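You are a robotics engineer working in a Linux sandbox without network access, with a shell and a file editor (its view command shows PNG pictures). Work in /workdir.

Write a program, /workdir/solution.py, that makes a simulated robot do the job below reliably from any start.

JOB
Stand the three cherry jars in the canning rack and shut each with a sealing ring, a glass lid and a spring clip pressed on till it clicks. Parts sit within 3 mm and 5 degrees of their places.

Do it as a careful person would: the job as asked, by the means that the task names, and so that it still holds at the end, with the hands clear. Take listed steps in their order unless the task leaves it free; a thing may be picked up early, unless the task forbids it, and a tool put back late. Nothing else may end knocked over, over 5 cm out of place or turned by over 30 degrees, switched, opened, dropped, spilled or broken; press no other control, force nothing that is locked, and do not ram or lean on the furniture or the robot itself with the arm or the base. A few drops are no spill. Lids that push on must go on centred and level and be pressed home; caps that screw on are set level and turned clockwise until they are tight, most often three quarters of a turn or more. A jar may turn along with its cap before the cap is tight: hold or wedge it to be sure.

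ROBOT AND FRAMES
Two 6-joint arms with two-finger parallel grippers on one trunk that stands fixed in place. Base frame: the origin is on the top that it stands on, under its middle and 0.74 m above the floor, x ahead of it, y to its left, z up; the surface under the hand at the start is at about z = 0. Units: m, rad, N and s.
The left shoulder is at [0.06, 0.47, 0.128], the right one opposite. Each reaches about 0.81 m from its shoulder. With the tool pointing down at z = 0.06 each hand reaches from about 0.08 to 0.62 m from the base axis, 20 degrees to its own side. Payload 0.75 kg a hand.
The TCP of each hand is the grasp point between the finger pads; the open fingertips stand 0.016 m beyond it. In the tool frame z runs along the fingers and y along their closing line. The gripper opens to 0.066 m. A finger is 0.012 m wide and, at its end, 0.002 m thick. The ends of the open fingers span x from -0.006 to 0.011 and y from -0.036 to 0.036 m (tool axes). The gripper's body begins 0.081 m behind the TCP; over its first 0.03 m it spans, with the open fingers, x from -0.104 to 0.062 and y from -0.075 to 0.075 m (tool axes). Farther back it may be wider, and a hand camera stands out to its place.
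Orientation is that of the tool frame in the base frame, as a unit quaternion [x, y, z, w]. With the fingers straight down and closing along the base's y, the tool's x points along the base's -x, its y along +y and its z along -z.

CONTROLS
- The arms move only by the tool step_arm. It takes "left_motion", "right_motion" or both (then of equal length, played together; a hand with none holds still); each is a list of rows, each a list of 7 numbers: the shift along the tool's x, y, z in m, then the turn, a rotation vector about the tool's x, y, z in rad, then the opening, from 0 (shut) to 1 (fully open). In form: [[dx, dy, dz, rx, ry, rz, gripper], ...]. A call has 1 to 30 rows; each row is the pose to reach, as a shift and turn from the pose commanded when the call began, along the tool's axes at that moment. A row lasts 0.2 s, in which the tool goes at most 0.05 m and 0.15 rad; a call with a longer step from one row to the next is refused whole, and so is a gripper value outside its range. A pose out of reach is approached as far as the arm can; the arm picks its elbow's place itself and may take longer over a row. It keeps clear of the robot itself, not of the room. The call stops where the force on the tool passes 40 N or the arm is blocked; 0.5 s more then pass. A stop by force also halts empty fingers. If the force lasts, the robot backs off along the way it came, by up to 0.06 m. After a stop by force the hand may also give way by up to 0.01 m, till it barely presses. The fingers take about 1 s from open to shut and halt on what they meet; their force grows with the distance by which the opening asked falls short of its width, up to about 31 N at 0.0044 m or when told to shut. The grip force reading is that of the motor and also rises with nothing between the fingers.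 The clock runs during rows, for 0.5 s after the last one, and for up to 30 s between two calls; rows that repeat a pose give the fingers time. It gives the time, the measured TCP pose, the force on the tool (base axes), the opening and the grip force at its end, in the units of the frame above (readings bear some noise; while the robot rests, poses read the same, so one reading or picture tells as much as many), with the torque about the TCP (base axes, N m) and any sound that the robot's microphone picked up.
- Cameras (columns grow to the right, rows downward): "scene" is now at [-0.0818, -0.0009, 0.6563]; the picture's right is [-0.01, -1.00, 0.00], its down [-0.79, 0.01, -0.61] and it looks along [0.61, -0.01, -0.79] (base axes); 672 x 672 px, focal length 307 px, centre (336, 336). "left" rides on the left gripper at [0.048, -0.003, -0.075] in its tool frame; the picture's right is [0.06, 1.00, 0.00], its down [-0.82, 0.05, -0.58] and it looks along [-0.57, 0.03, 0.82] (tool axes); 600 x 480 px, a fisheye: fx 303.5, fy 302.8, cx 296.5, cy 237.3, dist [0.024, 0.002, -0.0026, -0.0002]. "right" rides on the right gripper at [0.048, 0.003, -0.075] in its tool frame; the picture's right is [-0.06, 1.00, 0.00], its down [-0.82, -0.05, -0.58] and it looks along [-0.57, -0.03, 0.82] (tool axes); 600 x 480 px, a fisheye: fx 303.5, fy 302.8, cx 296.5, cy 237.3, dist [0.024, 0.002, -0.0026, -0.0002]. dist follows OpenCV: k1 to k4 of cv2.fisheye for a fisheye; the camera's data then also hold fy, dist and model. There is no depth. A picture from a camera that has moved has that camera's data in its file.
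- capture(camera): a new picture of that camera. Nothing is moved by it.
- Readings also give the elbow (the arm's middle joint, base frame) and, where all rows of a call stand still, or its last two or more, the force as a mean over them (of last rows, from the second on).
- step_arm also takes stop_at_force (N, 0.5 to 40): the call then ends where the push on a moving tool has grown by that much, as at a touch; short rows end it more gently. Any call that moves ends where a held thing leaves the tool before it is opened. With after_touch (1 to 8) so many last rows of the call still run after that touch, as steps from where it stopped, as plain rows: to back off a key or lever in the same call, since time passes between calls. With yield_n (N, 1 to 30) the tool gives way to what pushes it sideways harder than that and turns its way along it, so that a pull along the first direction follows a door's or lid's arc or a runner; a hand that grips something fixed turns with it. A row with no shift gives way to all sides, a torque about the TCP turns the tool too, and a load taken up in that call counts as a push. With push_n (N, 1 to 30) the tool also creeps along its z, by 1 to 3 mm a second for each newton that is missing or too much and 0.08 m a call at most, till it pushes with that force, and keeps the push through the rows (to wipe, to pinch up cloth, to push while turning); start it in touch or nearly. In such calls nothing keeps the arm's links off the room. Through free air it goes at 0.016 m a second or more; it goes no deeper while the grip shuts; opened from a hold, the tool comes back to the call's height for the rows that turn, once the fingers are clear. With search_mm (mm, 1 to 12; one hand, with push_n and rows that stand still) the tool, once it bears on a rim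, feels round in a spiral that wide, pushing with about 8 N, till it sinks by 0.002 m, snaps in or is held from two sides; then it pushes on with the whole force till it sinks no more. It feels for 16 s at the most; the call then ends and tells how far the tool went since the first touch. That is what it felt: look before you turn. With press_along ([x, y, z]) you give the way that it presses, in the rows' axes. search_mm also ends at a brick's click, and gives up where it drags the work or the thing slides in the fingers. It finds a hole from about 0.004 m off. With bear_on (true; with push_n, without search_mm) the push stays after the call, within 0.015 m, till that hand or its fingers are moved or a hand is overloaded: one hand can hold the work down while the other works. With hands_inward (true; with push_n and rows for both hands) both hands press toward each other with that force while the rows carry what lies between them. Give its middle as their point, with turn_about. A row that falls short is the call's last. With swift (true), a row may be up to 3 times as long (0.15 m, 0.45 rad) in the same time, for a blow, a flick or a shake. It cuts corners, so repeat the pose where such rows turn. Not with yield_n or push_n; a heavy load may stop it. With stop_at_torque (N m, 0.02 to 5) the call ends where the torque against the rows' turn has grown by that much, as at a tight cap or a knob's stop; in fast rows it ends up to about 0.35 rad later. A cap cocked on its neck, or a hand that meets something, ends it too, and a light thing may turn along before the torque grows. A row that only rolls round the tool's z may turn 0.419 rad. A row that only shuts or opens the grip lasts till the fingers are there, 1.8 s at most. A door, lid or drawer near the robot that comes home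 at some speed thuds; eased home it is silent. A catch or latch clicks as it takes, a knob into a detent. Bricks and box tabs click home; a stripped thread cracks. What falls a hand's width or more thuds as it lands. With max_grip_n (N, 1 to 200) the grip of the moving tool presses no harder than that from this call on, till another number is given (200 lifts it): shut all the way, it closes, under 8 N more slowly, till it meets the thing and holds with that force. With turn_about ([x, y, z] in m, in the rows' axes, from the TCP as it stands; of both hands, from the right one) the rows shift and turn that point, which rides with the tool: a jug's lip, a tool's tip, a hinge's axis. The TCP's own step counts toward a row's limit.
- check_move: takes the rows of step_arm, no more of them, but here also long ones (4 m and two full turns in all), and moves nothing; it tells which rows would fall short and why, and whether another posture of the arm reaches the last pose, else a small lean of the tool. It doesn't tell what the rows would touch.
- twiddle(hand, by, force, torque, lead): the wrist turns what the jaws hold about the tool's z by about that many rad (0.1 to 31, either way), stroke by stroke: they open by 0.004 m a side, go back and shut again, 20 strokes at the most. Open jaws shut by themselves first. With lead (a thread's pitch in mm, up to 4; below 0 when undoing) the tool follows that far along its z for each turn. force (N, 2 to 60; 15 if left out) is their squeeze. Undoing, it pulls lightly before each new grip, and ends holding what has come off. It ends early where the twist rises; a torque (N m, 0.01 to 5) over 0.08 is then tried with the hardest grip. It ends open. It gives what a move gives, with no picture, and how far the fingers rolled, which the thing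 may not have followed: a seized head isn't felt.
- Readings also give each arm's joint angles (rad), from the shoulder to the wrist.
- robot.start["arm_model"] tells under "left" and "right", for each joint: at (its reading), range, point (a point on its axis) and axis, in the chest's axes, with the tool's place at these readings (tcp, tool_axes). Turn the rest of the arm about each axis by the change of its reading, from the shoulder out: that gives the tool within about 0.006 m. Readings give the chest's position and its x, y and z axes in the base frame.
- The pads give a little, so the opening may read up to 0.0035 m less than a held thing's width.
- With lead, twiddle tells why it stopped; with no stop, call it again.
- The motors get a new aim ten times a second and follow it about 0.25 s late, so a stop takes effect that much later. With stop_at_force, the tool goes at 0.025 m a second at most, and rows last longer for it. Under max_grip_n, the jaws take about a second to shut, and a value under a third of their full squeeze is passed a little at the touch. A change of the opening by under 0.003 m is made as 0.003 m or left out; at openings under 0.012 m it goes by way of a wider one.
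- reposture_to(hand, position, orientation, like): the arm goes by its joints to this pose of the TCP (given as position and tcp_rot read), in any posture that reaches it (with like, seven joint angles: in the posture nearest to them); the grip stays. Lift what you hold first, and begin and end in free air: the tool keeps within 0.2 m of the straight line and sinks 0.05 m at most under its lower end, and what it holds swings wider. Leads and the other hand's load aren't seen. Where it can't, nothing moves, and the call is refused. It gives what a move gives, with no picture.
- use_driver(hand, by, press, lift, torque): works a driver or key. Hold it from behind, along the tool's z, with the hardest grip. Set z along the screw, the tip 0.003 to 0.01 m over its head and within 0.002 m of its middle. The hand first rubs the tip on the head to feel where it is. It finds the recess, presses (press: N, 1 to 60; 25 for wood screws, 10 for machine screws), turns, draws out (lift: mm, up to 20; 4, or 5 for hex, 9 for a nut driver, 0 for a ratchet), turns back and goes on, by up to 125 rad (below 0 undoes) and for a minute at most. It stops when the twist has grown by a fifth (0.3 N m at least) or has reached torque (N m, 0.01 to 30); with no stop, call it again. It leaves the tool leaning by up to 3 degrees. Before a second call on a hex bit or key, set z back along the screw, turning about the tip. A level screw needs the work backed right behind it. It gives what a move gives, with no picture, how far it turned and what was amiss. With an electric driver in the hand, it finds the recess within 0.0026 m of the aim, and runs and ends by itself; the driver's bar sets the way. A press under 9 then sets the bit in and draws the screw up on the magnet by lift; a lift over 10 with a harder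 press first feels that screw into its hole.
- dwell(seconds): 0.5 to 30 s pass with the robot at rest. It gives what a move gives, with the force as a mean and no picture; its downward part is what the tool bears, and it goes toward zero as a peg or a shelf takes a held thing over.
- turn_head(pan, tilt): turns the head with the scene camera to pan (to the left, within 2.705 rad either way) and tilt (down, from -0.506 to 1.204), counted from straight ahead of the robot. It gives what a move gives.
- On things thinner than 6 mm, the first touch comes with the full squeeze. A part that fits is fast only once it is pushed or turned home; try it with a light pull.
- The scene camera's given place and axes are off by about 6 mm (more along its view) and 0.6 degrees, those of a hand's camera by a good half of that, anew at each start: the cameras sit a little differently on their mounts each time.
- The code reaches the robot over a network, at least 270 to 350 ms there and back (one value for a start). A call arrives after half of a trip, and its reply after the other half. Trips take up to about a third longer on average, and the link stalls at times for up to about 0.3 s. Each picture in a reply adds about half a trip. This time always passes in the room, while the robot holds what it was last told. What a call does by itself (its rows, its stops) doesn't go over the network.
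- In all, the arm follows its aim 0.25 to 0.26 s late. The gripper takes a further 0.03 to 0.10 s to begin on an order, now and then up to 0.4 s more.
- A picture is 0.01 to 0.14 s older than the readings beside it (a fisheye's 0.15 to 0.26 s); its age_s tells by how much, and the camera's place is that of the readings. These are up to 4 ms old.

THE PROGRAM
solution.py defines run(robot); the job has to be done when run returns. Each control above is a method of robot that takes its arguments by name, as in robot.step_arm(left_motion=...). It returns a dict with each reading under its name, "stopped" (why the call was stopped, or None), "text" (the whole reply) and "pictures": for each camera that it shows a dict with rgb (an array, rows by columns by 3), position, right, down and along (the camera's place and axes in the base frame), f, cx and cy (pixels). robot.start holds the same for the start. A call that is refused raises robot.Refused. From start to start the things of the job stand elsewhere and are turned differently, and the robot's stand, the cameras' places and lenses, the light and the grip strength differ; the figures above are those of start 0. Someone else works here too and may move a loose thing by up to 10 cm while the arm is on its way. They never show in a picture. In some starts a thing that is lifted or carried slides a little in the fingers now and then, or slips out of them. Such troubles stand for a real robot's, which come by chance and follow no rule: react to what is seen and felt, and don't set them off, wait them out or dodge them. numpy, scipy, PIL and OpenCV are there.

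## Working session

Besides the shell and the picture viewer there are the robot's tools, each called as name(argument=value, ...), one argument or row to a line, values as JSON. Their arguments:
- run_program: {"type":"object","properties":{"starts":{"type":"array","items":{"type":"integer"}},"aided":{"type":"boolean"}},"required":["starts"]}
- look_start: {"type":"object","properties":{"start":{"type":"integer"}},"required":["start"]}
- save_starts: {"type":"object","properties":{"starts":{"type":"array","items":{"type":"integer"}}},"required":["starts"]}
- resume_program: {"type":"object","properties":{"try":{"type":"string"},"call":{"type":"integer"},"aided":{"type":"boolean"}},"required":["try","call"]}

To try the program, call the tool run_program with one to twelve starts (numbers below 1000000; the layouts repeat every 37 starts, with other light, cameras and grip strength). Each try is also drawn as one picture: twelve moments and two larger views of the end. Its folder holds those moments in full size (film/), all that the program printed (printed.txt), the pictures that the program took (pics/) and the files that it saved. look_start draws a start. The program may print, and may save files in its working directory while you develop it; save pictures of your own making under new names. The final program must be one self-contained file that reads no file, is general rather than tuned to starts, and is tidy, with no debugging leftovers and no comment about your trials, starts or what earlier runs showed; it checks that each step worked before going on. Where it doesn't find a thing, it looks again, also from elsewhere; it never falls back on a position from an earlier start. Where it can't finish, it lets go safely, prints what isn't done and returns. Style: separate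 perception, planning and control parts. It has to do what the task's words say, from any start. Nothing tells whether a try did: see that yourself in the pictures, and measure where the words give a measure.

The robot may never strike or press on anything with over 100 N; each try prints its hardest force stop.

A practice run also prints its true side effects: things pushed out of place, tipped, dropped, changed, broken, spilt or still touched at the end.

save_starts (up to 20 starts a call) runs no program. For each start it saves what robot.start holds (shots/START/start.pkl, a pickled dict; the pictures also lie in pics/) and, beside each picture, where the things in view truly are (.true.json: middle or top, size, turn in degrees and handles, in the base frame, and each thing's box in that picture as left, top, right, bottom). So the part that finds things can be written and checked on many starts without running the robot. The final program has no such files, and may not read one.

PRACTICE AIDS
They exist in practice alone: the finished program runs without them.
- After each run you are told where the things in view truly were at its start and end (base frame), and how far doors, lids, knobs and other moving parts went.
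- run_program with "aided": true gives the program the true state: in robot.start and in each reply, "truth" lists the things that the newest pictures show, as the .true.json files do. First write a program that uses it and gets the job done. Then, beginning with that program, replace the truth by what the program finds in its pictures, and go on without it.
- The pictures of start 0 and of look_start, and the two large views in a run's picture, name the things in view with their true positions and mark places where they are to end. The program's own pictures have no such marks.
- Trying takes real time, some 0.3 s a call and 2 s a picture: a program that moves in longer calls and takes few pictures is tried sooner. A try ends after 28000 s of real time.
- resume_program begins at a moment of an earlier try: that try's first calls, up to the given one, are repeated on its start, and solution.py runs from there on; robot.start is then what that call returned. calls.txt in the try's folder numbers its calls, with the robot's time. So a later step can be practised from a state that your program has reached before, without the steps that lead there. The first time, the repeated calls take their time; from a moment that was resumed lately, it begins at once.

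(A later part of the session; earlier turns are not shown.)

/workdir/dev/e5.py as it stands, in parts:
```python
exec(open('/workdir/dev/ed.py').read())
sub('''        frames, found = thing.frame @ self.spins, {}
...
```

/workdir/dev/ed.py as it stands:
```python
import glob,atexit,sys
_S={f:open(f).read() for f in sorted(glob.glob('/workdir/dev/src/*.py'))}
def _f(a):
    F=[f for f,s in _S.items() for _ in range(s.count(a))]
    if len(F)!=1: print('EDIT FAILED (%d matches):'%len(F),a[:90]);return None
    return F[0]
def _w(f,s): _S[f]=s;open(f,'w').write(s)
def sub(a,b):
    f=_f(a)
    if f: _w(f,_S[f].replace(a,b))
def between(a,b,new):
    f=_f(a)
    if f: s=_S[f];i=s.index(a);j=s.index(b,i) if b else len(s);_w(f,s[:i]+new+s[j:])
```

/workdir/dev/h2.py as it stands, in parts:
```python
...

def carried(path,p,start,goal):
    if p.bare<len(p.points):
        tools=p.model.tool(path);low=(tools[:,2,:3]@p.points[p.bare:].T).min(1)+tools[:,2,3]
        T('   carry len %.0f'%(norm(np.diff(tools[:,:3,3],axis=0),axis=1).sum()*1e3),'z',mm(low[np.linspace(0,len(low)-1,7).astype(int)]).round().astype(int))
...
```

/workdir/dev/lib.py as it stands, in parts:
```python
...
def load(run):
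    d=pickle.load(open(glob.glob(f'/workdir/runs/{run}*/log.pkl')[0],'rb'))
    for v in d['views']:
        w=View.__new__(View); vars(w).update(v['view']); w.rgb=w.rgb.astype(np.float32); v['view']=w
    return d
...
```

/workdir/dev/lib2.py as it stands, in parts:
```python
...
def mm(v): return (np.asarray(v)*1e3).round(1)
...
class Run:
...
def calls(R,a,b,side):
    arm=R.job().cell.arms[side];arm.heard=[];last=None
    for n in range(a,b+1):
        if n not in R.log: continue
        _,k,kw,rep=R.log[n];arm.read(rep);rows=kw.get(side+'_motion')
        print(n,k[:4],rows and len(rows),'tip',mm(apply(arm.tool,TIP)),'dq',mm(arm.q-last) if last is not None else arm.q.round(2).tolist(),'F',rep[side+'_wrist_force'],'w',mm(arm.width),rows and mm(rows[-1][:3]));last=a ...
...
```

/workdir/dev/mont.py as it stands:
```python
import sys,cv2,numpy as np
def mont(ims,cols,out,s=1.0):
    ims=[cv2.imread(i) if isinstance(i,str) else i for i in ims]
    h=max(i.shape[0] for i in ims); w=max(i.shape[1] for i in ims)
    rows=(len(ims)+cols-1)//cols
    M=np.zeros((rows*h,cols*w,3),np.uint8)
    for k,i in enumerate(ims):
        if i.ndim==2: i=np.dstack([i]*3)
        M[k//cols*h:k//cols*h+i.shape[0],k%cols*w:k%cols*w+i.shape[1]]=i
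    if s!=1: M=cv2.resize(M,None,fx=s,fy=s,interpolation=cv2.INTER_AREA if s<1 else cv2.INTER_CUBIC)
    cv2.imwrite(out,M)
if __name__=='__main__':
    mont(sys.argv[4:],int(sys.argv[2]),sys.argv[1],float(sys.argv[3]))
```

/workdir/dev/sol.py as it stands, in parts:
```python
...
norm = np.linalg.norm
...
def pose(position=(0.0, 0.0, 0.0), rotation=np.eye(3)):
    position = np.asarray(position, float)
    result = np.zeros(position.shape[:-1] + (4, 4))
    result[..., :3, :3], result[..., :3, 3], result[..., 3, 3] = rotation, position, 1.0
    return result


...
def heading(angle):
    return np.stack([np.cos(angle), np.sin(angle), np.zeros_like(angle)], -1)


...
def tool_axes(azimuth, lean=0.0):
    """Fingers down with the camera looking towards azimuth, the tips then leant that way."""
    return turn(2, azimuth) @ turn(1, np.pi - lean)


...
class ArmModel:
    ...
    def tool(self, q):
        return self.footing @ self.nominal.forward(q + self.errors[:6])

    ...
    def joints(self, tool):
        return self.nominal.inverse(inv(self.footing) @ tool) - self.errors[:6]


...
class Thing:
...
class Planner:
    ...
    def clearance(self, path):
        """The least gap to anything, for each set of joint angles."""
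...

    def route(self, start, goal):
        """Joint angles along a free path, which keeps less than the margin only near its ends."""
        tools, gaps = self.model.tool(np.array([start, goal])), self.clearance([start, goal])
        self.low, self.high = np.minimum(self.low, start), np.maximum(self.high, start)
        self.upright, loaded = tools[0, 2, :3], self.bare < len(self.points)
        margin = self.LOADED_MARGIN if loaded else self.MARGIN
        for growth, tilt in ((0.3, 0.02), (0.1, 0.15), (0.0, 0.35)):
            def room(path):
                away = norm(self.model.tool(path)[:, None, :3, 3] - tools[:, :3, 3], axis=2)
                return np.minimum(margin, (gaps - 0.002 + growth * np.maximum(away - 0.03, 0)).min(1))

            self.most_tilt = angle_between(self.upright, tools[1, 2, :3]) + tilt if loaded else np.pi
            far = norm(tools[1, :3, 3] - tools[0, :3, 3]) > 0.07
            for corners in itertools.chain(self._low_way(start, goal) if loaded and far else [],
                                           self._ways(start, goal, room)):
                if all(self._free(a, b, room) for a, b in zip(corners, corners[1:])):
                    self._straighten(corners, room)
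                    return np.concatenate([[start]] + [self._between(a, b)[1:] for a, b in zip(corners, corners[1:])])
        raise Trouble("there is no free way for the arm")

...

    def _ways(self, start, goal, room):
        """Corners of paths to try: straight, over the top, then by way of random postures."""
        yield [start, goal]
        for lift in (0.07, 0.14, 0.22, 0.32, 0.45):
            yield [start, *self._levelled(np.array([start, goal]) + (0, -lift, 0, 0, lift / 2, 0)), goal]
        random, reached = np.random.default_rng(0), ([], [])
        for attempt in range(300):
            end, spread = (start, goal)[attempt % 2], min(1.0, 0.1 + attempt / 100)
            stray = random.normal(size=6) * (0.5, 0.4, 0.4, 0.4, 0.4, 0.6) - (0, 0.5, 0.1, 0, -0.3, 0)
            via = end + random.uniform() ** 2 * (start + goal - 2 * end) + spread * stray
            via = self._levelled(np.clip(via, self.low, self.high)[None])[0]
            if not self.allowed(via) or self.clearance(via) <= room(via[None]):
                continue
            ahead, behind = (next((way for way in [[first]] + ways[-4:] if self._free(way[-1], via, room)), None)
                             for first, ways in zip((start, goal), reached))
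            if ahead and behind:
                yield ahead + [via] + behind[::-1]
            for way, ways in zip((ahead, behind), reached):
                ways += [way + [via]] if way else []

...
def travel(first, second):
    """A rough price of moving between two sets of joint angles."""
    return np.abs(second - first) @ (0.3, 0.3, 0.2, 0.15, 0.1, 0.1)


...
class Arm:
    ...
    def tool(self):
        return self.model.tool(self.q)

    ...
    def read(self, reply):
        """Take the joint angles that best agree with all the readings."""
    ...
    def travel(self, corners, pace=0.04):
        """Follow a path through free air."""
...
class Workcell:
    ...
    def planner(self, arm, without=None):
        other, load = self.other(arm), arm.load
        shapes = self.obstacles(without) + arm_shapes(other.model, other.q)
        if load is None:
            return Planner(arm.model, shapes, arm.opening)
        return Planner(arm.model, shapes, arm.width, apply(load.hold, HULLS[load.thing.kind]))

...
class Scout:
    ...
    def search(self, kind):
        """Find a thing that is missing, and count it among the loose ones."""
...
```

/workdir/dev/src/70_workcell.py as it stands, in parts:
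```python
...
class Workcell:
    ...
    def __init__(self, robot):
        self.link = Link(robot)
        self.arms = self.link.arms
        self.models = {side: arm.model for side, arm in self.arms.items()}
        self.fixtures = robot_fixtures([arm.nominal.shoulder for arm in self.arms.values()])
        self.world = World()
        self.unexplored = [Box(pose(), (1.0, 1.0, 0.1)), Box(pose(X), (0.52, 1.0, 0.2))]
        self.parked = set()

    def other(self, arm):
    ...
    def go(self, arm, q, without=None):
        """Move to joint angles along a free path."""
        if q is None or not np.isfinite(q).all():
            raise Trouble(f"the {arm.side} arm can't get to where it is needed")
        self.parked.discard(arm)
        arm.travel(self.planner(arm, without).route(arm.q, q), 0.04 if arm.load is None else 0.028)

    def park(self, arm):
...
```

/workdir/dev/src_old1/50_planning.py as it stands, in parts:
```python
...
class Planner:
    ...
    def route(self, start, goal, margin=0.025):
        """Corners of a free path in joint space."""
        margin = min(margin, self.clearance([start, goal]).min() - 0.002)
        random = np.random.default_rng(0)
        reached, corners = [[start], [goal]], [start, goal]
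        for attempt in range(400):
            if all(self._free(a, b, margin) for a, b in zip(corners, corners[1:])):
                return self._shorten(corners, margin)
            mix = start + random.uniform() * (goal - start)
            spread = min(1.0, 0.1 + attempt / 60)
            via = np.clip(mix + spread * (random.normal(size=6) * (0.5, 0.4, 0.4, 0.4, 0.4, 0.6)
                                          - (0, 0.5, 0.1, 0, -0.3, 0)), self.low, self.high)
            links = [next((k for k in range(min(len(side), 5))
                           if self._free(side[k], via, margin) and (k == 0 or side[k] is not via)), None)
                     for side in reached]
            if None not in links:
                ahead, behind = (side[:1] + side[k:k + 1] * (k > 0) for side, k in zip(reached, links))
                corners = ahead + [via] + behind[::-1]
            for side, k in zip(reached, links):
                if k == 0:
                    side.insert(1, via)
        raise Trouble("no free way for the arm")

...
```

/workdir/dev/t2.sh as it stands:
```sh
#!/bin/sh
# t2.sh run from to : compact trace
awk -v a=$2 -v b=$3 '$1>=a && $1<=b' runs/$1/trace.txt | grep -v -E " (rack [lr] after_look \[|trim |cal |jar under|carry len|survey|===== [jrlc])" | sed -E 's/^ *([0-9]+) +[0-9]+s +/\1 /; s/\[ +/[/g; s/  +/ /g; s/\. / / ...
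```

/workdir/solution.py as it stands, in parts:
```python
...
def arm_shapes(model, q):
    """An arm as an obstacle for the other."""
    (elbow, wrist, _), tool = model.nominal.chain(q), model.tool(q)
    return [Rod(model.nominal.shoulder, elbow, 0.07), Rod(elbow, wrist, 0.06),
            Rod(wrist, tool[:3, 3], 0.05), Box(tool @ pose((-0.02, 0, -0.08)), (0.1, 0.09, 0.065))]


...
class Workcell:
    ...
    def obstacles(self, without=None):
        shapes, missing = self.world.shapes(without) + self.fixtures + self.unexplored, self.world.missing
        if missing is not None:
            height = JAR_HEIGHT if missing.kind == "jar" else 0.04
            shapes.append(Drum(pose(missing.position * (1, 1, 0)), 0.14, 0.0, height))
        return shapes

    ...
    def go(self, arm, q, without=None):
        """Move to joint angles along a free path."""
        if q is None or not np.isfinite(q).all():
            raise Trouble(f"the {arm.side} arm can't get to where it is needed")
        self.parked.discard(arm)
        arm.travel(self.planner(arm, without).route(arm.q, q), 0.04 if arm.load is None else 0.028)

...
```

```bash
cd /workdir; ls runs | tail -13; for s in 138 141; do echo "== $s"; grep -n -E "TROUBLE|NOT SEATED|BUG" runs/047_start$s/trace.txt | cut -c1-190; done; echo; grep -h "held" runs/047_*/trace.txt | awk '{print}' | python3 -c "
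import sys,re
import numpy as np
for l in sys.stdin:
    m=re.search(r'held ([\d.-]+) shift \[([^\]]*)\] rot \[([^\]]*)\].*err \[([^\]]*)\]',l)
    if not m: continue
    s,r,e=(np.array(m[k].split(),float) for k in (2,3,4))
    if np.linalg.norm(s)>6 or np.linalg.norm(r)>12 or np.linalg.norm(e)>4: print(l.strip()[:170])
"
```

```text
046_start134
047_start135
047_start136
047_start137
047_start138
047_start139
047_start140
047_start141
047_start142
047_start143
047_start144
047_start145
047_start146
== 138
21: 109  256s TROUBLE it has moved ['pick', 'confirm']
54: 177  425s NOT SEATED jar 0.36 off [6.8 2.5 9.8] at [248. -21.  58.] tilt 26 err [-0.3  1.  -1. ] T(tilt 25 z [  6. 111.])
55: 177  425s TROUBLE it does not sit as it should ['seat', 'accept']
== 141
22: 110  251s TROUBLE it has moved ['pick', 'confirm']
25: 122  285s TROUBLE it is not where it was seen ['bring', 'prepare']
41: 162  401s TROUBLE there is no free way for the arm ['go', 'route']
156: 380  890s TROUBLE there is no free way for the arm ['go', 'route']

587 1368s    held 0.46 shift [-1.5 -0.   2.2] rot [ 1.  -1.8  1.8] at [278. 301.  53.] tilt 3 err [-4.1 -0.3 -1.6] T(tilt 1 z [34. 76.])
679 1614s    held 0.45 shift [-2.  -0.   0.8] rot [0.3 2.6 0.4] at [299. 260.  55.] tilt 3 err [-3.8  1.  -2. ] T(tilt 1 z [36. 77.])
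533 1206s    held 0.18 shift [ 2.7 -0.  -3.1] rot [-0.4 -1.   0.1] at [ 158. -120.   45.] tilt 1 err [-2.5  2.8  2. ] T(tilt 89 z [35. 51.])
```

```bash
cd /workdir; sh dev/t2.sh 047_start138 100 260; echo; echo ======; sh dev/t2.sh 047_start141 105 200; echo ...; sh dev/t2.sh 047_start141 360 410
```

```text
105 inspect jar l 2 0.52 at [481 201 42] tilt 0 err [-0.3 0.2 0.5] T(tilt 0 z [0 85])
105 move left g3 final cost 0.09 lean 22/22
109 TROUBLE it has moved
118 inspect jar l 3 0.44 at [485 149 42] tilt 0 err [-0.5 0.2 0.5] T(tilt 0 z [0 85])
118 move left g3 final cost 0.09 lean 22/22
124 lower [0.2 -0.4 -1.3]
125 shut w 54.2
126 picked w 54.2 hold [-0.1 0 -1.4]
132 held 0.50 shift [-0.3 0.2 -0.7] rot [0.4 0.2 1.1] at [337 -62 99] tilt 0 err [-0.2 0.5 0 ] T(tilt 0 z [56 141])
135 lower [-0.1 -0.3 -0.3]
143 SEATED jar 0.48 off [0.3 0.5 0.6] at [337 -60 53] tilt 0 err [-0.5 0.3 1.2] T(tilt 0 z [10 95])
149 inspect jar l 2 0.56 at [242 313 42] tilt 0 err [-0.4 0.1 0.5] T(tilt 0 z [0 85])
149 move left g0 final cost 0.00 lean 0/0
155 lower [-0.1 0 -0.2]
156 shut w 53.9
157 picked w 53.9 hold [0 0 -0.2]
163 held 0.47 shift [-0.3 0.4 3.8] rot [-0.6 0.3 0.9] at [241 -11 95] tilt 1 err [-0.6 0.7 -0.7] T(tilt 0 z [53 138])
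166 lower [-0.3 -0.4 -0.5]
177 NOT SEATED jar 0.36 off [6.8 2.5 9.8] at [248 -21 58] tilt 26 err [-0.3 1 -1 ] T(tilt 25 z [6 111])
177 TROUBLE it does not sit as it should
184 inspect jar r 2 0.45 at [248 -22 58] tilt 25 err [-0.2 0.4 -1.3] T(tilt 25 z [6 111])
184 move right g1 final cost 0.06 lean 13/12
190 lower [0.4 -0.8 -1.1]
191 shut w 53.3
192 picked w 53.3 hold [1.1 0 -0.8]
198 held 0.24 shift [2 0.6 1 ] rot [-0.8 -3.9 0.3] at [241 -11 100] tilt 4 err [0.3 0 0 ] T(tilt 4 z [55 144])
201 lower [0.7 0.2 0.1]
209 SEATED jar 0.15 off [-0.3 -0.6 -0.4] at [242 -12 52] tilt 0 err [-0.3 -0 0.4] T(tilt 0 z [10 95])
216 inspect jar l 2 0.57 at [142 358 42] tilt 0 err [0.2 0.2 0.5] T(tilt 0 z [0 85])
216 move left g2 final cost 0.03 lean 12/12
222 lower [-0.6 0.3 -0.5]
223 shut w 54.2
224 picked w 54.2 hold [-0.4 0 -0.6]
230 held 0.47 shift [-0.6 -0.1 -0.1] rot [0.1 -0.6 0.2] at [330 47 99] tilt 1 err [-0.2 -0.1 0.2] T(tilt 1 z [57 142])
233 lower [-0.3 -0.3 -0.2]
241 SEATED jar 0.37 off [-0.4 -0 0 ] at [330 47 53] tilt 0 err [-0.1 0.1 0.8] T(tilt 0 z [10 95])
249 inspect ring r 2 0.79 at [269 -197 22] tilt 0 err [0.6 0.9 0.2] T(tilt 0 z [20 23])
249 move right g2 final cost 0.22 lean 12/12
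256 lower [-0.7 0.2 -0.9]
257 shut w 9.0
258 picked w 9.0 hold [-0.5 0 -1 ]

======
106 inspect jar l 2 0.57 at [193 213 42] tilt 0 err [0.3 0.9 0.5] T(tilt 0 z [0 85])
106 move left g1 final cost 0.03 lean 12/12
110 TROUBLE it has moved
122 inspect jar l None 0.57 at [193 213 42] tilt 0 err [86.3 16.9 0.5] T(tilt 0 z [0 85])
122 TROUBLE it is not where it was seen
122 SEARCH jar [192.6 213.4 0 ]
140 inspect jar l 3 0.53 at [106 197 42] tilt 0 err [-0.3 0.4 0.5] T(tilt 0 z [0 85])
140 FOUND at [106 197 42] tilt 0 err [-0.3 0.4 0.5] T(tilt 0 z [0 85])
146 inspect jar l 2 0.56 at [106 197 42] tilt 0 err [-0 0.6 0.5] T(tilt 0 z [0 85])
146 move left g1 final cost 0.03 lean 12/12
153 lower [-0.6 0.8 -2 ]
154 shut w 54.3
155 picked w 54.3 hold [-1.3 0 -1.7]
162 held 0.30 shift [0.4 0.1 -0.1] rot [-0.1 0.3 -0.4] at [431 50 96] tilt 1 err [0.1 -0 0.1] T(tilt 0 z [54 139])
162 TROUBLE there is no free way for the arm
165 held 0.10 shift [-4.1 0.1 1 ] rot [-0.6 6.8 -0.4] at [184 138 85] tilt 7 err [1.8 -2.2 0.4] T(tilt 0 z [43 128])
169 lower [0.8 -0.8 0.9]
180 inspect jar l 2 0.55 at [180 138 43] tilt 2 err [-0 -1 1.4] T(tilt 0 z [0 85])
180 move left g1 final cost 0.02 lean 11/12
187 lower [0.1 1.2 -0 ]
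188 shut w 54.3
189 picked w 54.3 hold [0.9 0 -0.2]
195 held 0.28 shift [-0.3 -0.1 0.6] rot [0.3 -1.5 2 ] at [430 50 98] tilt 1 err [0 -0.4 -0.4] T(tilt 2 z [55 141])
198 lower [-0.4 -0.2 -0.2]
...
365 inspect lid r 2 0.60 at [417 -169 18] tilt 1 err [-0.7 -0.1 0.3] T(tilt 0 z [8 27])
365 move right g5 final cost 0.23 lean 30/31
372 lower [-1 -0.7 -0.5]
373 shut w 55.0
374 picked w 55.0 hold [0.4 0 -0.8]
380 held 0.26 shift [0.5 0.2 -1.2] rot [0.4 1.1 0.4] at [430 47 116] tilt 1 err [-1.5 -1.4 -1.7] T(tilt 1 z [108 128])
380 TROUBLE there is no free way for the arm
383 held 0.27 shift [0 -0.1 -0.4] rot [1 -0 1.4] at [179 160 31] tilt 0 err [0.1 -0.9 1.3] T(tilt 0 z [20 39])
385 lower [0.3 0.6 1.7]
395 inspect lid l 2 0.57 at [181 161 9] tilt 1 err [0.8 -0.2 -0.6] T(tilt 0 z [0 19])
395 move left g2 final cost 0.06 lean 11/12
402 lower [-0.4 1.6 -2.7]
403 shut w 54.5
404 picked w 54.5 hold [-1.2 0 -2.9]
```

```bash
cd /workdir/dev; cat lib2.py; cat pv.py; ls ../runs/047_start138 | head -50; sed -n 36,56p ../runs/047_start138/trace.txt; sed -n 34,42p ../runs/047_start141/trace.txt
```

```text
import sys,pickle,glob,json
sys.path.insert(0,'/workdir/dev')
exec(''.join(open(f).read() for f in sorted(glob.glob('/workdir/dev/src/*.py'))))
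from mont import mont
np.set_printoptions(precision=1,suppress=True,linewidth=200)
deg=np.degrees;sys._cls=globals()
KIND={'open cherry jar':'jar','sealing ring':'ring','glass lid':'lid','spring clip':'clip'}
CENTRE={'clip':-.0065*Z,'lid':.0095*Z,'jar':.0425*Z,'ring':.0045*X+.0015*Z}
def mm(v): return (np.asarray(v)*1e3).round(1)
def folder(run): return sorted(glob.glob(f'/workdir/runs/{run}*'))[0] if not run.startswith('/') else run
class Run:
    def __init__(s,run):
        s.dir=folder(run);d=pickle.load(open(s.dir+'/log.pkl','rb'));s.log={e[0]:e for e in d['log']};s.views={v['n']:v for v in d['views']};s.files=dict(zip(s.views,sorted([f for f in glob.glob(s.dir+'/pics/*.png') if '/000_' not in f],key=lambda f:int(f.split('/')[-1].split('_')[0]))[-len(s.views):]))
    def job(s,k=-1): return pickle.load(open(sorted(glob.glob(s.dir+'/ck_*'),key=lambda f:int(f.split('_')[-1][:-4]))[k],'rb'))[1]
    def view(s,n):
        v=s.views[n];w=View.__new__(View);vars(w).update(v['view']);w.rgb=cv2.imread(s.files[n])[...,::-1].astype(np.float32)
        w.cluttered=True;w.fields={};w.clear=np.ones(w.rgb.shape[:2],np.float32);w.rack=v.get('seen_rack');w.n=n
        if w.tool is not None: hide_hand(w,v['width'])
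        return w
def hide_hand(view,width):
    fingers = np.r_[finger_points(width), [(-0.06, y, -0.06) for y in (-0.08, 0.08)]]
    for side in (-1, 1): view.hide(apply(view.tool, fingers[fingers[:, 1] * side >= 0]))
    view.clear[view.clear.shape[0] * 5 // 6:] = 0.0
def bgr(v): return np.ascontiguousarray(np.clip(v.rgb,0,255).astype(np.uint8)[...,::-1])
def crop(v,p,half=100,s=2,draw=None,gain=1,label=None):
    c=v.project(np.array(p)); M=np.array([[s,0,-s*(c[0]-half)],[0,s,-s*(c[1]-half)]])
    im=cv2.warpAffine(np.clip(bgr(v)*float(gain),0,255).astype(np.uint8),M,(int(2*half*s),int(2*half*s)),flags=cv2.INTER_CUBIC)
    for pts,col in (draw or []):
        px=v.project(pts).reshape(-1,2)@M[:,:2].T+M[:,2]
        for x in px:
            if np.all(np.abs(x)<5000): cv2.circle(im,tuple(np.rint(x*8).astype(int).tolist()),6,col,-1,cv2.LINE_AA,3)
    if label: cv2.putText(im,label,(2,12),0,.45,(0,255,255))
    return im
def marks(th,w,col=(255,0,255)): return (shown_marks(look_of(th),th.frame,w)[0],col)
def calls(R,a,b,side):
    arm=R.job().cell.arms[side];arm.heard=[];last=None
    for n in range(a,b+1):
        if n not in R.log: continue
        _,k,kw,rep=R.log[n];arm.read(rep);rows=kw.get(side+'_motion')
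        print(n,k[:4],rows and len(rows),'tip',mm(apply(arm.tool,TIP)),'dq',mm(arm.q-last) if last is not None else arm.q.round(2).tolist(),'F',rep[side+'_wrist_force'],'w',mm(arm.width),rows and mm(rows[-1][:3]));last=arm.q
def truth_thing(R,n,kind,near,yaw=0.):
    v=R.views[n];C=[t for t in v['truth'] if KIND.get(t['name'])==kind];t=min(C,key=lambda t:norm(near-np.array(t['centre'])))
    rk=[t for w in R.views.values() for t in w['truth'] if t['name']=='canning rack' and w['n']<=n][-1]
    g=((v.get('seen_rack') if v.get('seen_rack') is not None else v['rack'])[:3,3]-rk['centre'])*[1,1,0]
    Rm=turn(2,yaw);return Thing(kind,pose(np.array(t['centre'])+g-Rm@CENTRE[kind],Rm)),t
# pv.py run from to cols scale [x y z half] : pictures of a harness run
exec(open('/workdir/dev/lib2.py').read())
R=Run(sys.argv[1]);ims=[]
N=[n for n in R.views if int(sys.argv[2])<=n<=int(sys.argv[3])] if ',' not in sys.argv[2] else [min(R.views,key=lambda n:abs(n-int(k))) for k in sys.argv[2].split(',')]
for n in N:
    v=R.view(n);lab='%d %s %s'%(n,R.views[n]['side'][0],R.views[n]['tag'][-1])
    if len(sys.argv)>6: ims.append(crop(v,np.array(sys.argv[6:9],float)/1e3,int(sys.argv[9]),float(sys.argv[5]),label=lab))
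    else:
        im=cv2.resize(bgr(v)[:400],None,fx=float(sys.argv[5]),fy=float(sys.argv[5]),interpolation=cv2.INTER_AREA);cv2.putText(im,lab,(3,14),0,.5,(0,255,255));ims.append(im)
mont(ims,int(sys.argv[4]),'/workdir/v/a.png')
calls.txt
ck_clip0_527.pkl
ck_clip0_551.pkl
ck_clip0_572.pkl
ck_clip1_458.pkl
ck_clip1_481.pkl
ck_clip2_617.pkl
ck_clip2_671.pkl
ck_clip2_693.pkl
ck_jar0_143.pkl
ck_jar0_177.pkl
ck_jar1_109.pkl
ck_jar1_99.pkl
ck_jar2_209.pkl
ck_lid0_418.pkl
ck_lid1_372.pkl
ck_lid2_331.pkl
ck_ring0_304.pkl
ck_ring1_272.pkl
ck_ring2_241.pkl
film
film.png
log.pkl
pics
printed.txt
solution.py
trace.txt
 143  348s    rack l after_look [303.1  -8.3   0.1] yaw 93.2
 143  348s SEATED jar 0.48 off [0.3 0.5 0.6] at [337. -60.  53.] tilt 0 err [-0.5  0.3  1.2] T(tilt 0 z [10. 95.])
 143  348s ===== jar cup 0
 149  359s inspect jar l 2 0.56 at [242. 313.  42.] tilt 0 err [-0.4  0.1  0.5] T(tilt 0 z [ 0. 85.])
 149  359s move left g0 final cost 0.00 lean 0/0
 154  369s    trim [ 0.4  0.  -0.6]
 155  372s    lower [-0.1  0.  -0.2]
 156  374s    shut w 53.9
 157  376s picked w 53.9 hold [ 0.   0.  -0.2]
 157  376s    carry len 384 z [23 24 24 24 35 55 57]
 161  388s    rack r after_look [303.8  -7.9   0.3] yaw 93.3
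 163  390s    rack l after_look [302.8  -8.3   0.2] yaw 93.2
 163  390s    held 0.47 shift [-0.3  0.4  3.8] rot [-0.6  0.3  0.9] at [241. -11.  95.] tilt 1 err [-0.6  0.7 -0.7] T(tilt 0 z [ 53. 138.])
 165  397s    trim [-0.7  0.2 -0.9]
 166  400s    lower [-0.3 -0.4 -0.5]
 171  407s    rack l after_look [302.8  -8.7   0.1] yaw 93.1
 174  413s    rack l after_look [302.9  -8.2  -0.1] yaw 93.2
 177  425s    rack l after_look [303.6  -7.9   0. ] yaw 93.3
 177  425s NOT SEATED jar 0.36 off [6.8 2.5 9.8] at [248. -21.  58.] tilt 26 err [-0.3  1.  -1. ] T(tilt 25 z [  6. 111.])
 177  425s TROUBLE it does not sit as it should ['seat', 'accept']
 177  425s ===== jar cup 0
 153  371s    lower [-0.6  0.8 -2. ]
 154  373s    shut w 54.3
 155  375s picked w 54.3 hold [-1.3  0.  -1.7]
 155  375s    carry len 386 z [23 23 24 51 67 63 57]
 160  399s    rack r after_look [367.9  48.    0.4] yaw 31.6
 162  401s    rack l after_look [368.3  47.9   0.2] yaw 31.7
 162  401s    held 0.30 shift [ 0.4  0.1 -0.1] rot [-0.1  0.3 -0.4] at [431.  50.  96.] tilt 1 err [ 0.1 -0.   0.1] T(tilt 0 z [ 54. 139.])
 162  401s TROUBLE there is no free way for the arm ['go', 'route']
 162  401s    carry len 459 z [53 70 72 61 82 93 47]
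```

```bash
cd /workdir/dev; export OMP_NUM_THREADS=1; python3 pv.py 047_start138 163 177 4 0.7; cat > g15.py <<'EOF'
exec(open('/workdir/dev/lib2.py').read())
R=Run(sys.argv[1]);calls(R,int(sys.argv[2]),int(sys.argv[3]),sys.argv[4])
for n,v in R.views.items():
    if int(sys.argv[2])<=n<=int(sys.argv[3]): print(n,v['side'],[(mm(t['centre']).tolist(),t['tilt']) for t in v['truth'] if 'jar' in t['name']])
EOF
python3 g15.py 047_start138 163 177 left
```

```text
164 step None tip [242.1 -10.9 111.5] dq [-1.21, 0.57, 1.06, -0.02, 1.48, 1.64] F [2.1, -5.2, -0.8] w 53.9 None
165 step 6 tip [240.3 -10.9  93.9] dq [ -0.1  13.8  35.   -7.5 -38.3 -14.1] F [0.5, -1.0, 1.2] w 53.9 [-0.5 -1.5 26.4]
166 step 9 tip [240.8 -11.4  68.3] dq [  0.4  17.3  56.3  -0.1 -74.9   0.3] F [0.4, -0.5, 1.0] w 53.9 [ 0.8 -0.6 26. ]
167 step 2 tip [240.9 -11.1  69.4] dq [ 0.4 -0.3 -3.   0.1  4.6 -0.7] F [-2.6, 8.5, -4.6] w 53.9 [ 0.   1.9 -9.4]
168 step 3 tip [241.2 -12.3  69.6] dq [ 0.1  0.  -1.  -1.1 -4.4  0. ] F [1.9, -4.8, -2.1] w 65.7 [0. 0. 0.]
169 step 10 tip [241.  -11.7 115.1] dq [   0.3  -20.4 -117.4   -0.1  143.1   -1.3] F [2.4, -2.9, -5.2] w 66.0 [ -1.6   2.1 -55. ]
170 step 2 tip [241.  -11.8 114.9] dq [-0.2 -0.9  2.2 -0.  -2.9  0.8] F [4.4, -9.4, 2.9] w 66.0 [ 0.4 -1.6 10.8]
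172 step 14 tip [209.7 -12.1 156. ] dq [ -240.3  -161.3   201.8   461.2  -139.2 -1846.6] F [2.8, -14.9, 1.8] w 66.0 [-35.6 -10.3 -43.2]
173 step 2 tip [209.7 -12.  155.9] dq [-0.5 -0.8  2.   1.4 -1.5 -0.5] F [-0.2, -1.9, 0.4] w 66.0 [ 0.1 -2.1  6. ]
175 step 12 tip [265.9  34.4 111.2] dq [  615.2  -231.    711.8 -1595.4  -611.8  1071.9] F [6.4, -6.4, -2.2] w 66.0 [48.9 68.3 64.5]
176 step 2 tip [265.6  34.3 111.1] dq [-0.3 -0.2  1.8 -3.8 -1.   0.4] F [-1.2, 0.6, -0.7] w 66.0 [2.7 2.6 3.4]
163 left [([341.0, -60.0, 52.0], 0), ([245.0, -10.0, 96.0], 0), ([146.0, 358.0, 42.0], 0)]
171 left [([341.0, -60.0, 52.0], 0), ([252.0, -22.0, 59.0], 25), ([146.0, 358.0, 42.0], 0)]
174 left [([341.0, -60.0, 52.0], 0), ([252.0, -22.0, 59.0], 25), ([146.0, 358.0, 42.0], 0)]
177 left [([341.0, -60.0, 52.0], 0), ([252.0, -22.0, 59.0], 25), ([146.0, 358.0, 42.0], 0)]
```

View /workdir/v/a.png

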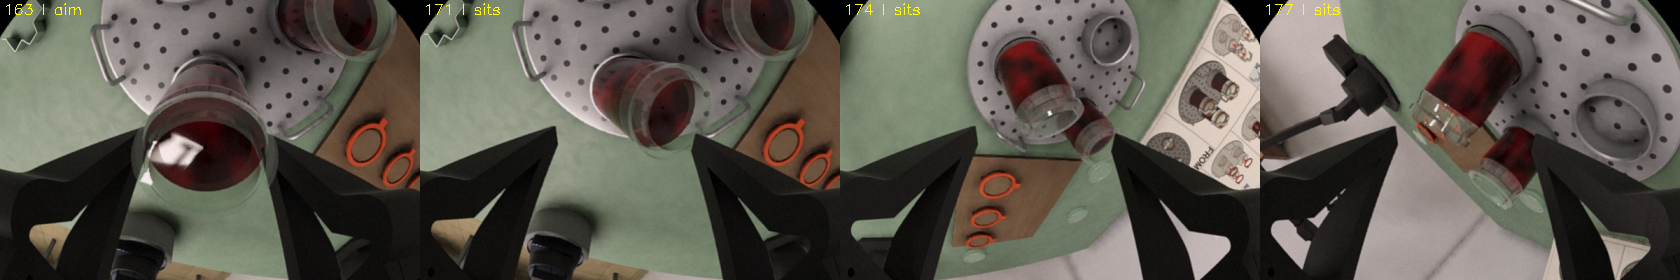

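```bash
cd /workdir/dev; export OMP_NUM_THREADS=1; cat > g16.py <<'EOF'
exec(open('/workdir/dev/lib2.py').read())
import time
R=Run(sys.argv[1]);n=int(sys.argv[2]);side=sys.argv[3]
f=max((f for f in glob.glob(R.dir+'/ck_*') if int(f.split('_')[-1][:-4])<=n),key=lambda f:int(f.split('_')[-1][:-4]))
J=pickle.load(open(f,'rb'))[1];C=J.cell
v=R.views[max(k for k in R.views if k<=n)]
J.world.loose=[Thing(*t) for t in v['loose']];J.world.stacks=v['stacks'];J.world.furniture['rack']=v['rack'];J.world.missing=None
hist=[]
for m in sorted(R.log):
    if m<=n and m>n-8:
        for a in C.arms.values(): a.read(R.log[m][3])
        print(m,R.log[m][1],[k for k in R.log[m][2]],C.arms[side].q.round(2).tolist())
arm=C.arms[side];arm.opening=arm.width
P=C.planner(arm);sh=arm.nominal.shoulder;o=.5*np.sign(sh[1])
goal=arm.model.joints(pose(sh*(1,1,0)+.22*heading(o)+.28*Z,tool_axes(o)))
print('q',arm.q.round(2).tolist(),'goal',goal.round(2).tolist(),'low',P.low.round(2).tolist(),P.high.round(2).tolist(),'clear',mm(P.clearance([arm.q,goal])),'tool',mm(arm.tool[:3,3]))
t=time.time()
try: p=P.route(arm.q,goal);print('ok',len(p))
except Trouble as e: print(e)
print(time.time()-t);t=time.time()
try: p=C.planner(arm).route(goal,arm.q);print('reverse ok',len(p),mm(P.clearance(p)).round())
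except Trouble as e: print(e)
print(time.time()-t)
EOF
python3 g16.py 047_start141 162 right; python3 g16.py 047_start141 380 left; grep -c "no free way" ../runs/04[3-7]*/trace.txt | grep -v ":0"
```

```text
155 step_arm ['left_motion'] [-0.55, -0.44, 1.82, 0.07, 1.78, -0.04]
156 step_arm ['left_motion'] [-0.55, -0.44, 1.82, 0.07, 1.78, -0.04]
157 step_arm ['right_motion'] [1.69, -0.21, 0.92, -0.63, 1.34, -1.48]
158 step_arm ['right_motion'] [1.5, 0.72, 1.26, -1.28, 1.44, -1.21]
159 step_arm ['right_motion'] [1.5, 0.72, 1.26, -1.28, 1.44, -1.21]
161 step_arm ['left_motion'] [1.5, 0.72, 1.26, -1.28, 1.44, -1.21]
q [1.5, 0.72, 1.26, -1.28, 1.44, -1.21] goal [-0.54, -0.43, 1.83, 0.07, 1.77, -0.04] low [-2.93, -1.7, 0.5, -1.75, 0.25, -2.99] [2.93, 1.1, 2.99, 1.75, 2.08, 2.99] clear [27.  88.5] tool [277.7  50.3 142.2]
there is no free way for the arm
18.85328722000122
reverse ok 112 [ 88.  92.  95.  99. 104. 108. 114. 119. 125. 131. 137. 143. 148. 153. 158. 164. 170. 177. 184. 190. 195. 196. 198. 200. 202. 204. 205. 207. 208. 208. 209. 209. 209. 208. 208. 208. 207. 206. 205.
 204. 203. 202. 201. 200. 199. 199. 198. 197. 197. 196. 196. 195. 195. 195. 194. 194. 194. 194. 194. 194. 194. 194. 194. 194. 194. 195. 194. 191. 189. 187. 186. 186. 186. 187. 189. 191. 193. 172.
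 153. 134. 117. 102.  89.  77.  67.  58.  49.  40.  33.  28.  27.  28.  28.  30.  31.  33.  36.  35.  34.  34.  35.  36.  35.  34.  34.  34.  34.  35.  33.  31.  29.  27.]
5.832632780075073
373 step_arm ['right_motion', 'max_grip_n'] [0.51, -0.46, 1.84, -0.02, 1.78, -0.01]
374 step_arm ['right_motion'] [0.51, -0.46, 1.84, -0.02, 1.78, -0.01]
375 step_arm ['right_motion'] [0.51, -0.46, 1.84, -0.02, 1.78, -0.01]
376 step_arm ['left_motion'] [-0.32, 0.74, 1.02, -1.09, 1.69, -1.32]
377 step_arm ['left_motion'] [-0.32, 0.74, 1.02, -1.09, 1.69, -1.32]
379 step_arm ['right_motion'] [-0.32, 0.73, 1.02, -1.09, 1.69, -1.32]
q [-0.32, 0.73, 1.02, -1.09, 1.69, -1.32] goal [0.51, -0.44, 1.83, -0.02, 1.78, -0.0] low [-2.93, -1.7, 0.5, -1.75, 0.25, -2.99] [2.93, 1.1, 2.99, 1.75, 2.08, 2.99] clear [27.6 88.5] tool [482.4 141.1 162.5]
there is no free way for the arm
15.174584150314331
reverse ok 41 [ 88.  90.  90.  91.  93.  95.  98. 102. 107. 112. 118. 124. 131. 138. 135. 126. 118. 110. 103.  96.  89.  84.  79.  75.  73.  72.  72.  73.  74.  64.  55.  48.  45.  45.  36.  27.  26.  29.  29.
  29.  28.]
2.733874797821045
../runs/044_start105/trace.txt:1
../runs/047_start141/trace.txt:2
```

```bash
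cd /workdir; cat > /tmp/e2.py <<'EOF'
exec(open('/workdir/dev/ed.py').read())
sub('''    def route(self, start, goal):
        """Joint angles along a free path, which keeps less than the margin only near its ends."""
''','''    def route(self, start, goal, trail=()):
        """Joint angles along a free path, which keeps less than the margin only near its ends.

        The trail by which the arm came to the start may serve as a way back.
        """
''')
sub('''        margin = self.LOADED_MARGIN if loaded else self.MARGIN
        for growth, tilt in ((0.3, 0.02), (0.1, 0.15), (0.0, 0.35)):
            def room(path):
''','''        random = np.random.default_rng(0)
        for growth, tilt, margin in ((0.3, 0.02, self.MARGIN), (0.1, 0.15, 0.021), (0.0, 0.35, self.LOADED_MARGIN)):
            margin = self.LOADED_MARGIN if loaded else margin

            def room(path):
''')
sub('''self._ways(start, goal, room)):''','''self._ways(start, goal, () if loaded else trail, room, random)):''')
sub('''    def _ways(self, start, goal, room):
        """Corners of paths to try: straight, over the top, then by way of random postures."""
''','''    def _ways(self, start, goal, trail, room, random):
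        """Corners of paths to try: straight, over the top, back along the trail, then by way of random postures."""
''')
sub('''        random, reached = np.random.default_rng(0), ([], [])
''','''        yield [start, *trail[:-1:3][::-1], goal]
        reached = [], []
''')
sub('''        arm.travel(self.planner(arm, without).route(arm.q, q), 0.04 if arm.load is None else 0.028)
''','''        self.trails[arm] = self.planner(arm, without).route(arm.q, q, self.trails.get(arm, ()))
        arm.travel(self.trails[arm], 0.04 if arm.load is None else 0.028)
''')
sub('''        self.parked = set()
''','''        self.parked, self.trails = set(), {}
''')
EOF
python3 /tmp/e2.py; sed -i 's/def carried(path,p,start,goal):/def carried(path,p,start,goal,*a):/' dev/h2.py; cd dev; cat >> g16.py <<'EOF'
t=time.time();q=C.planner(arm).route(arm.q,goal,p);print('with trail',len(q),mm(P.clearance(q)).min(),time.time()-t)
EOF
export OMP_NUM_THREADS=1; python3 g16.py 047_start141 162 right | tail -8 | cut -c1-100; python3 g16.py 047_start141 380 left | tail -7 | cut -c1-100; grep -n "without" src/70_workcell.py src/90_job.py src/80_scout.py | head -30
```

```text
q [1.5, 0.72, 1.26, -1.28, 1.44, -1.21] goal [-0.54, -0.43, 1.83, 0.07, 1.77, -0.04] low [-2.93, -1.
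ok 95
6.909623861312866
reverse ok 112 [ 88.  92.  95.  99. 104. 108. 114. 119. 125. 131. 137. 143. 148. 153. 158. 164. 170.
 204. 203. 202. 201. 200. 199. 199. 198. 197. 197. 196. 196. 195. 195. 195. 194. 194. 194. 194. 194.
 153. 134. 117. 102.  89.  77.  67.  58.  49.  40.  33.  28.  27.  28.  28.  30.  31.  33.  36.  35.
4.163059949874878
with trail 112 26.8 0.4501173496246338
q [-0.32, 0.73, 1.02, -1.09, 1.69, -1.32] goal [0.51, -0.44, 1.83, -0.02, 1.78, -0.0] low [-2.93, -1
ok 41
4.919575929641724
reverse ok 41 [ 88.  90.  90.  91.  93.  95.  98. 102. 107. 112. 118. 124. 131. 138. 135. 126. 118. 
  29.  28.]
2.9527480602264404
with trail 43 25.7 0.4208865165710449
src/70_workcell.py:27:    def obstacles(self, without=None):
src/70_workcell.py:28:        shapes, missing = self.world.shapes(without) + self.fixtures + self.unexplored, self.world.missing
src/70_workcell.py:34:    def planner(self, arm, without=None):
src/70_workcell.py:36:        shapes = self.obstacles(without) + arm_shapes(other.model, other.q)
src/70_workcell.py:41:    def go(self, arm, q, without=None):
src/70_workcell.py:46:        self.trails[arm] = self.planner(arm, without).route(arm.q, q, self.trails.get(arm, ()))
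src/80_scout.py:126:    def fallen(self, kind, views, plan, without=None):
src/80_scout.py:128:        taken = [middle(thing) for thing in self.world.things(without) if thing.kind == kind]
src/80_scout.py:129:        return [thing for thing in find_fallen(kind, views, plan, self.world, without)
src/80_scout.py:187:        """The views without what would mislead about a thing that lies among the jars."""
```

```bash
cd /workdir; cat > /tmp/e3.py <<'EOF'
exec(open('/workdir/dev/ed.py').read())
sub('''    def planner(self, arm, without=None):
        other, load = self.other(arm), arm.load
        shapes = self.obstacles(without) + arm_shapes(other.model, other.q)
''','''    def planner(self, arm):
        other, load = self.other(arm), arm.load
        shapes = self.obstacles() + arm_shapes(other.model, other.q)
''')
sub('''    def go(self, arm, q, without=None):''','''    def go(self, arm, q):''')
sub('''self.planner(arm, without).route(''','''self.planner(arm).route(''')
EOF
python3 /tmp/e3.py; grep -n "planner(\|\.go(" dev/src/*.py | cut -c1-170; cat dev/build.py; python3 dev/build.py; python3 -m pyflakes solution.py 2>&1 | head; grep -n -i -E "truth|open\(|pickle|debug|trial run|start [0-9]|TODO" solution.py; wc -l solution.py; awk '{ if (length($0)>m) m=length($0) } END {print m}' solution.py; cp solution.py dev/solution_048.py
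```

```text
dev/src/70_workcell.py:34:    def planner(self, arm):
dev/src/70_workcell.py:46:        self.trails[arm] = self.planner(arm).route(arm.q, q, self.trails.get(arm, ()))
dev/src/70_workcell.py:53:            self.go(arm, arm.model.joints(
dev/src/70_workcell.py:83:        planner, eyes = self.planner(arm), [view.eye for view in seen]
dev/src/70_workcell.py:85:        self.go(arm, next((q for q in postures if q is not None), None))
dev/src/80_scout.py:61:            postures = rack_viewpoints(self.cell.planner(arm), calibration.rack[:3, 3], 60)
dev/src/80_scout.py:64:                self.cell.go(arm, postures.pop(np.argmax(gains)))
dev/src/90_job.py:126:        self.cell.go(arm, arm.model.joints(shifted(planned, entry + APPROACH * Z)))
dev/src/90_job.py:159:        self.cell.go(arm, arm.model.joints(shifted(goal, height * Z) @ inv(arm.load.hold)))
dev/src/90_job.py:249:        self.cell.go(arm, arm.model.joints(shifted(tool, 0.03 * Z)))
dev/src/90_job.py:284:            if self.cell.planner(arm).clearance(arm.q)[0] < 0.01:
import sys,glob
src=''.join(open(f).read() for f in sorted(glob.glob('/workdir/dev/src/*.py')))
open('/workdir/dev/sol.py','w').write(src)
if len(sys.argv)>1:
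    src+='\n\n'+open('/workdir/dev/harness.py').read()+'\n'+open(sys.argv[1]).read()
open('/workdir/solution.py','w').write(src)
python3.13: No module named pyflakes
2776 solution.py
119
```

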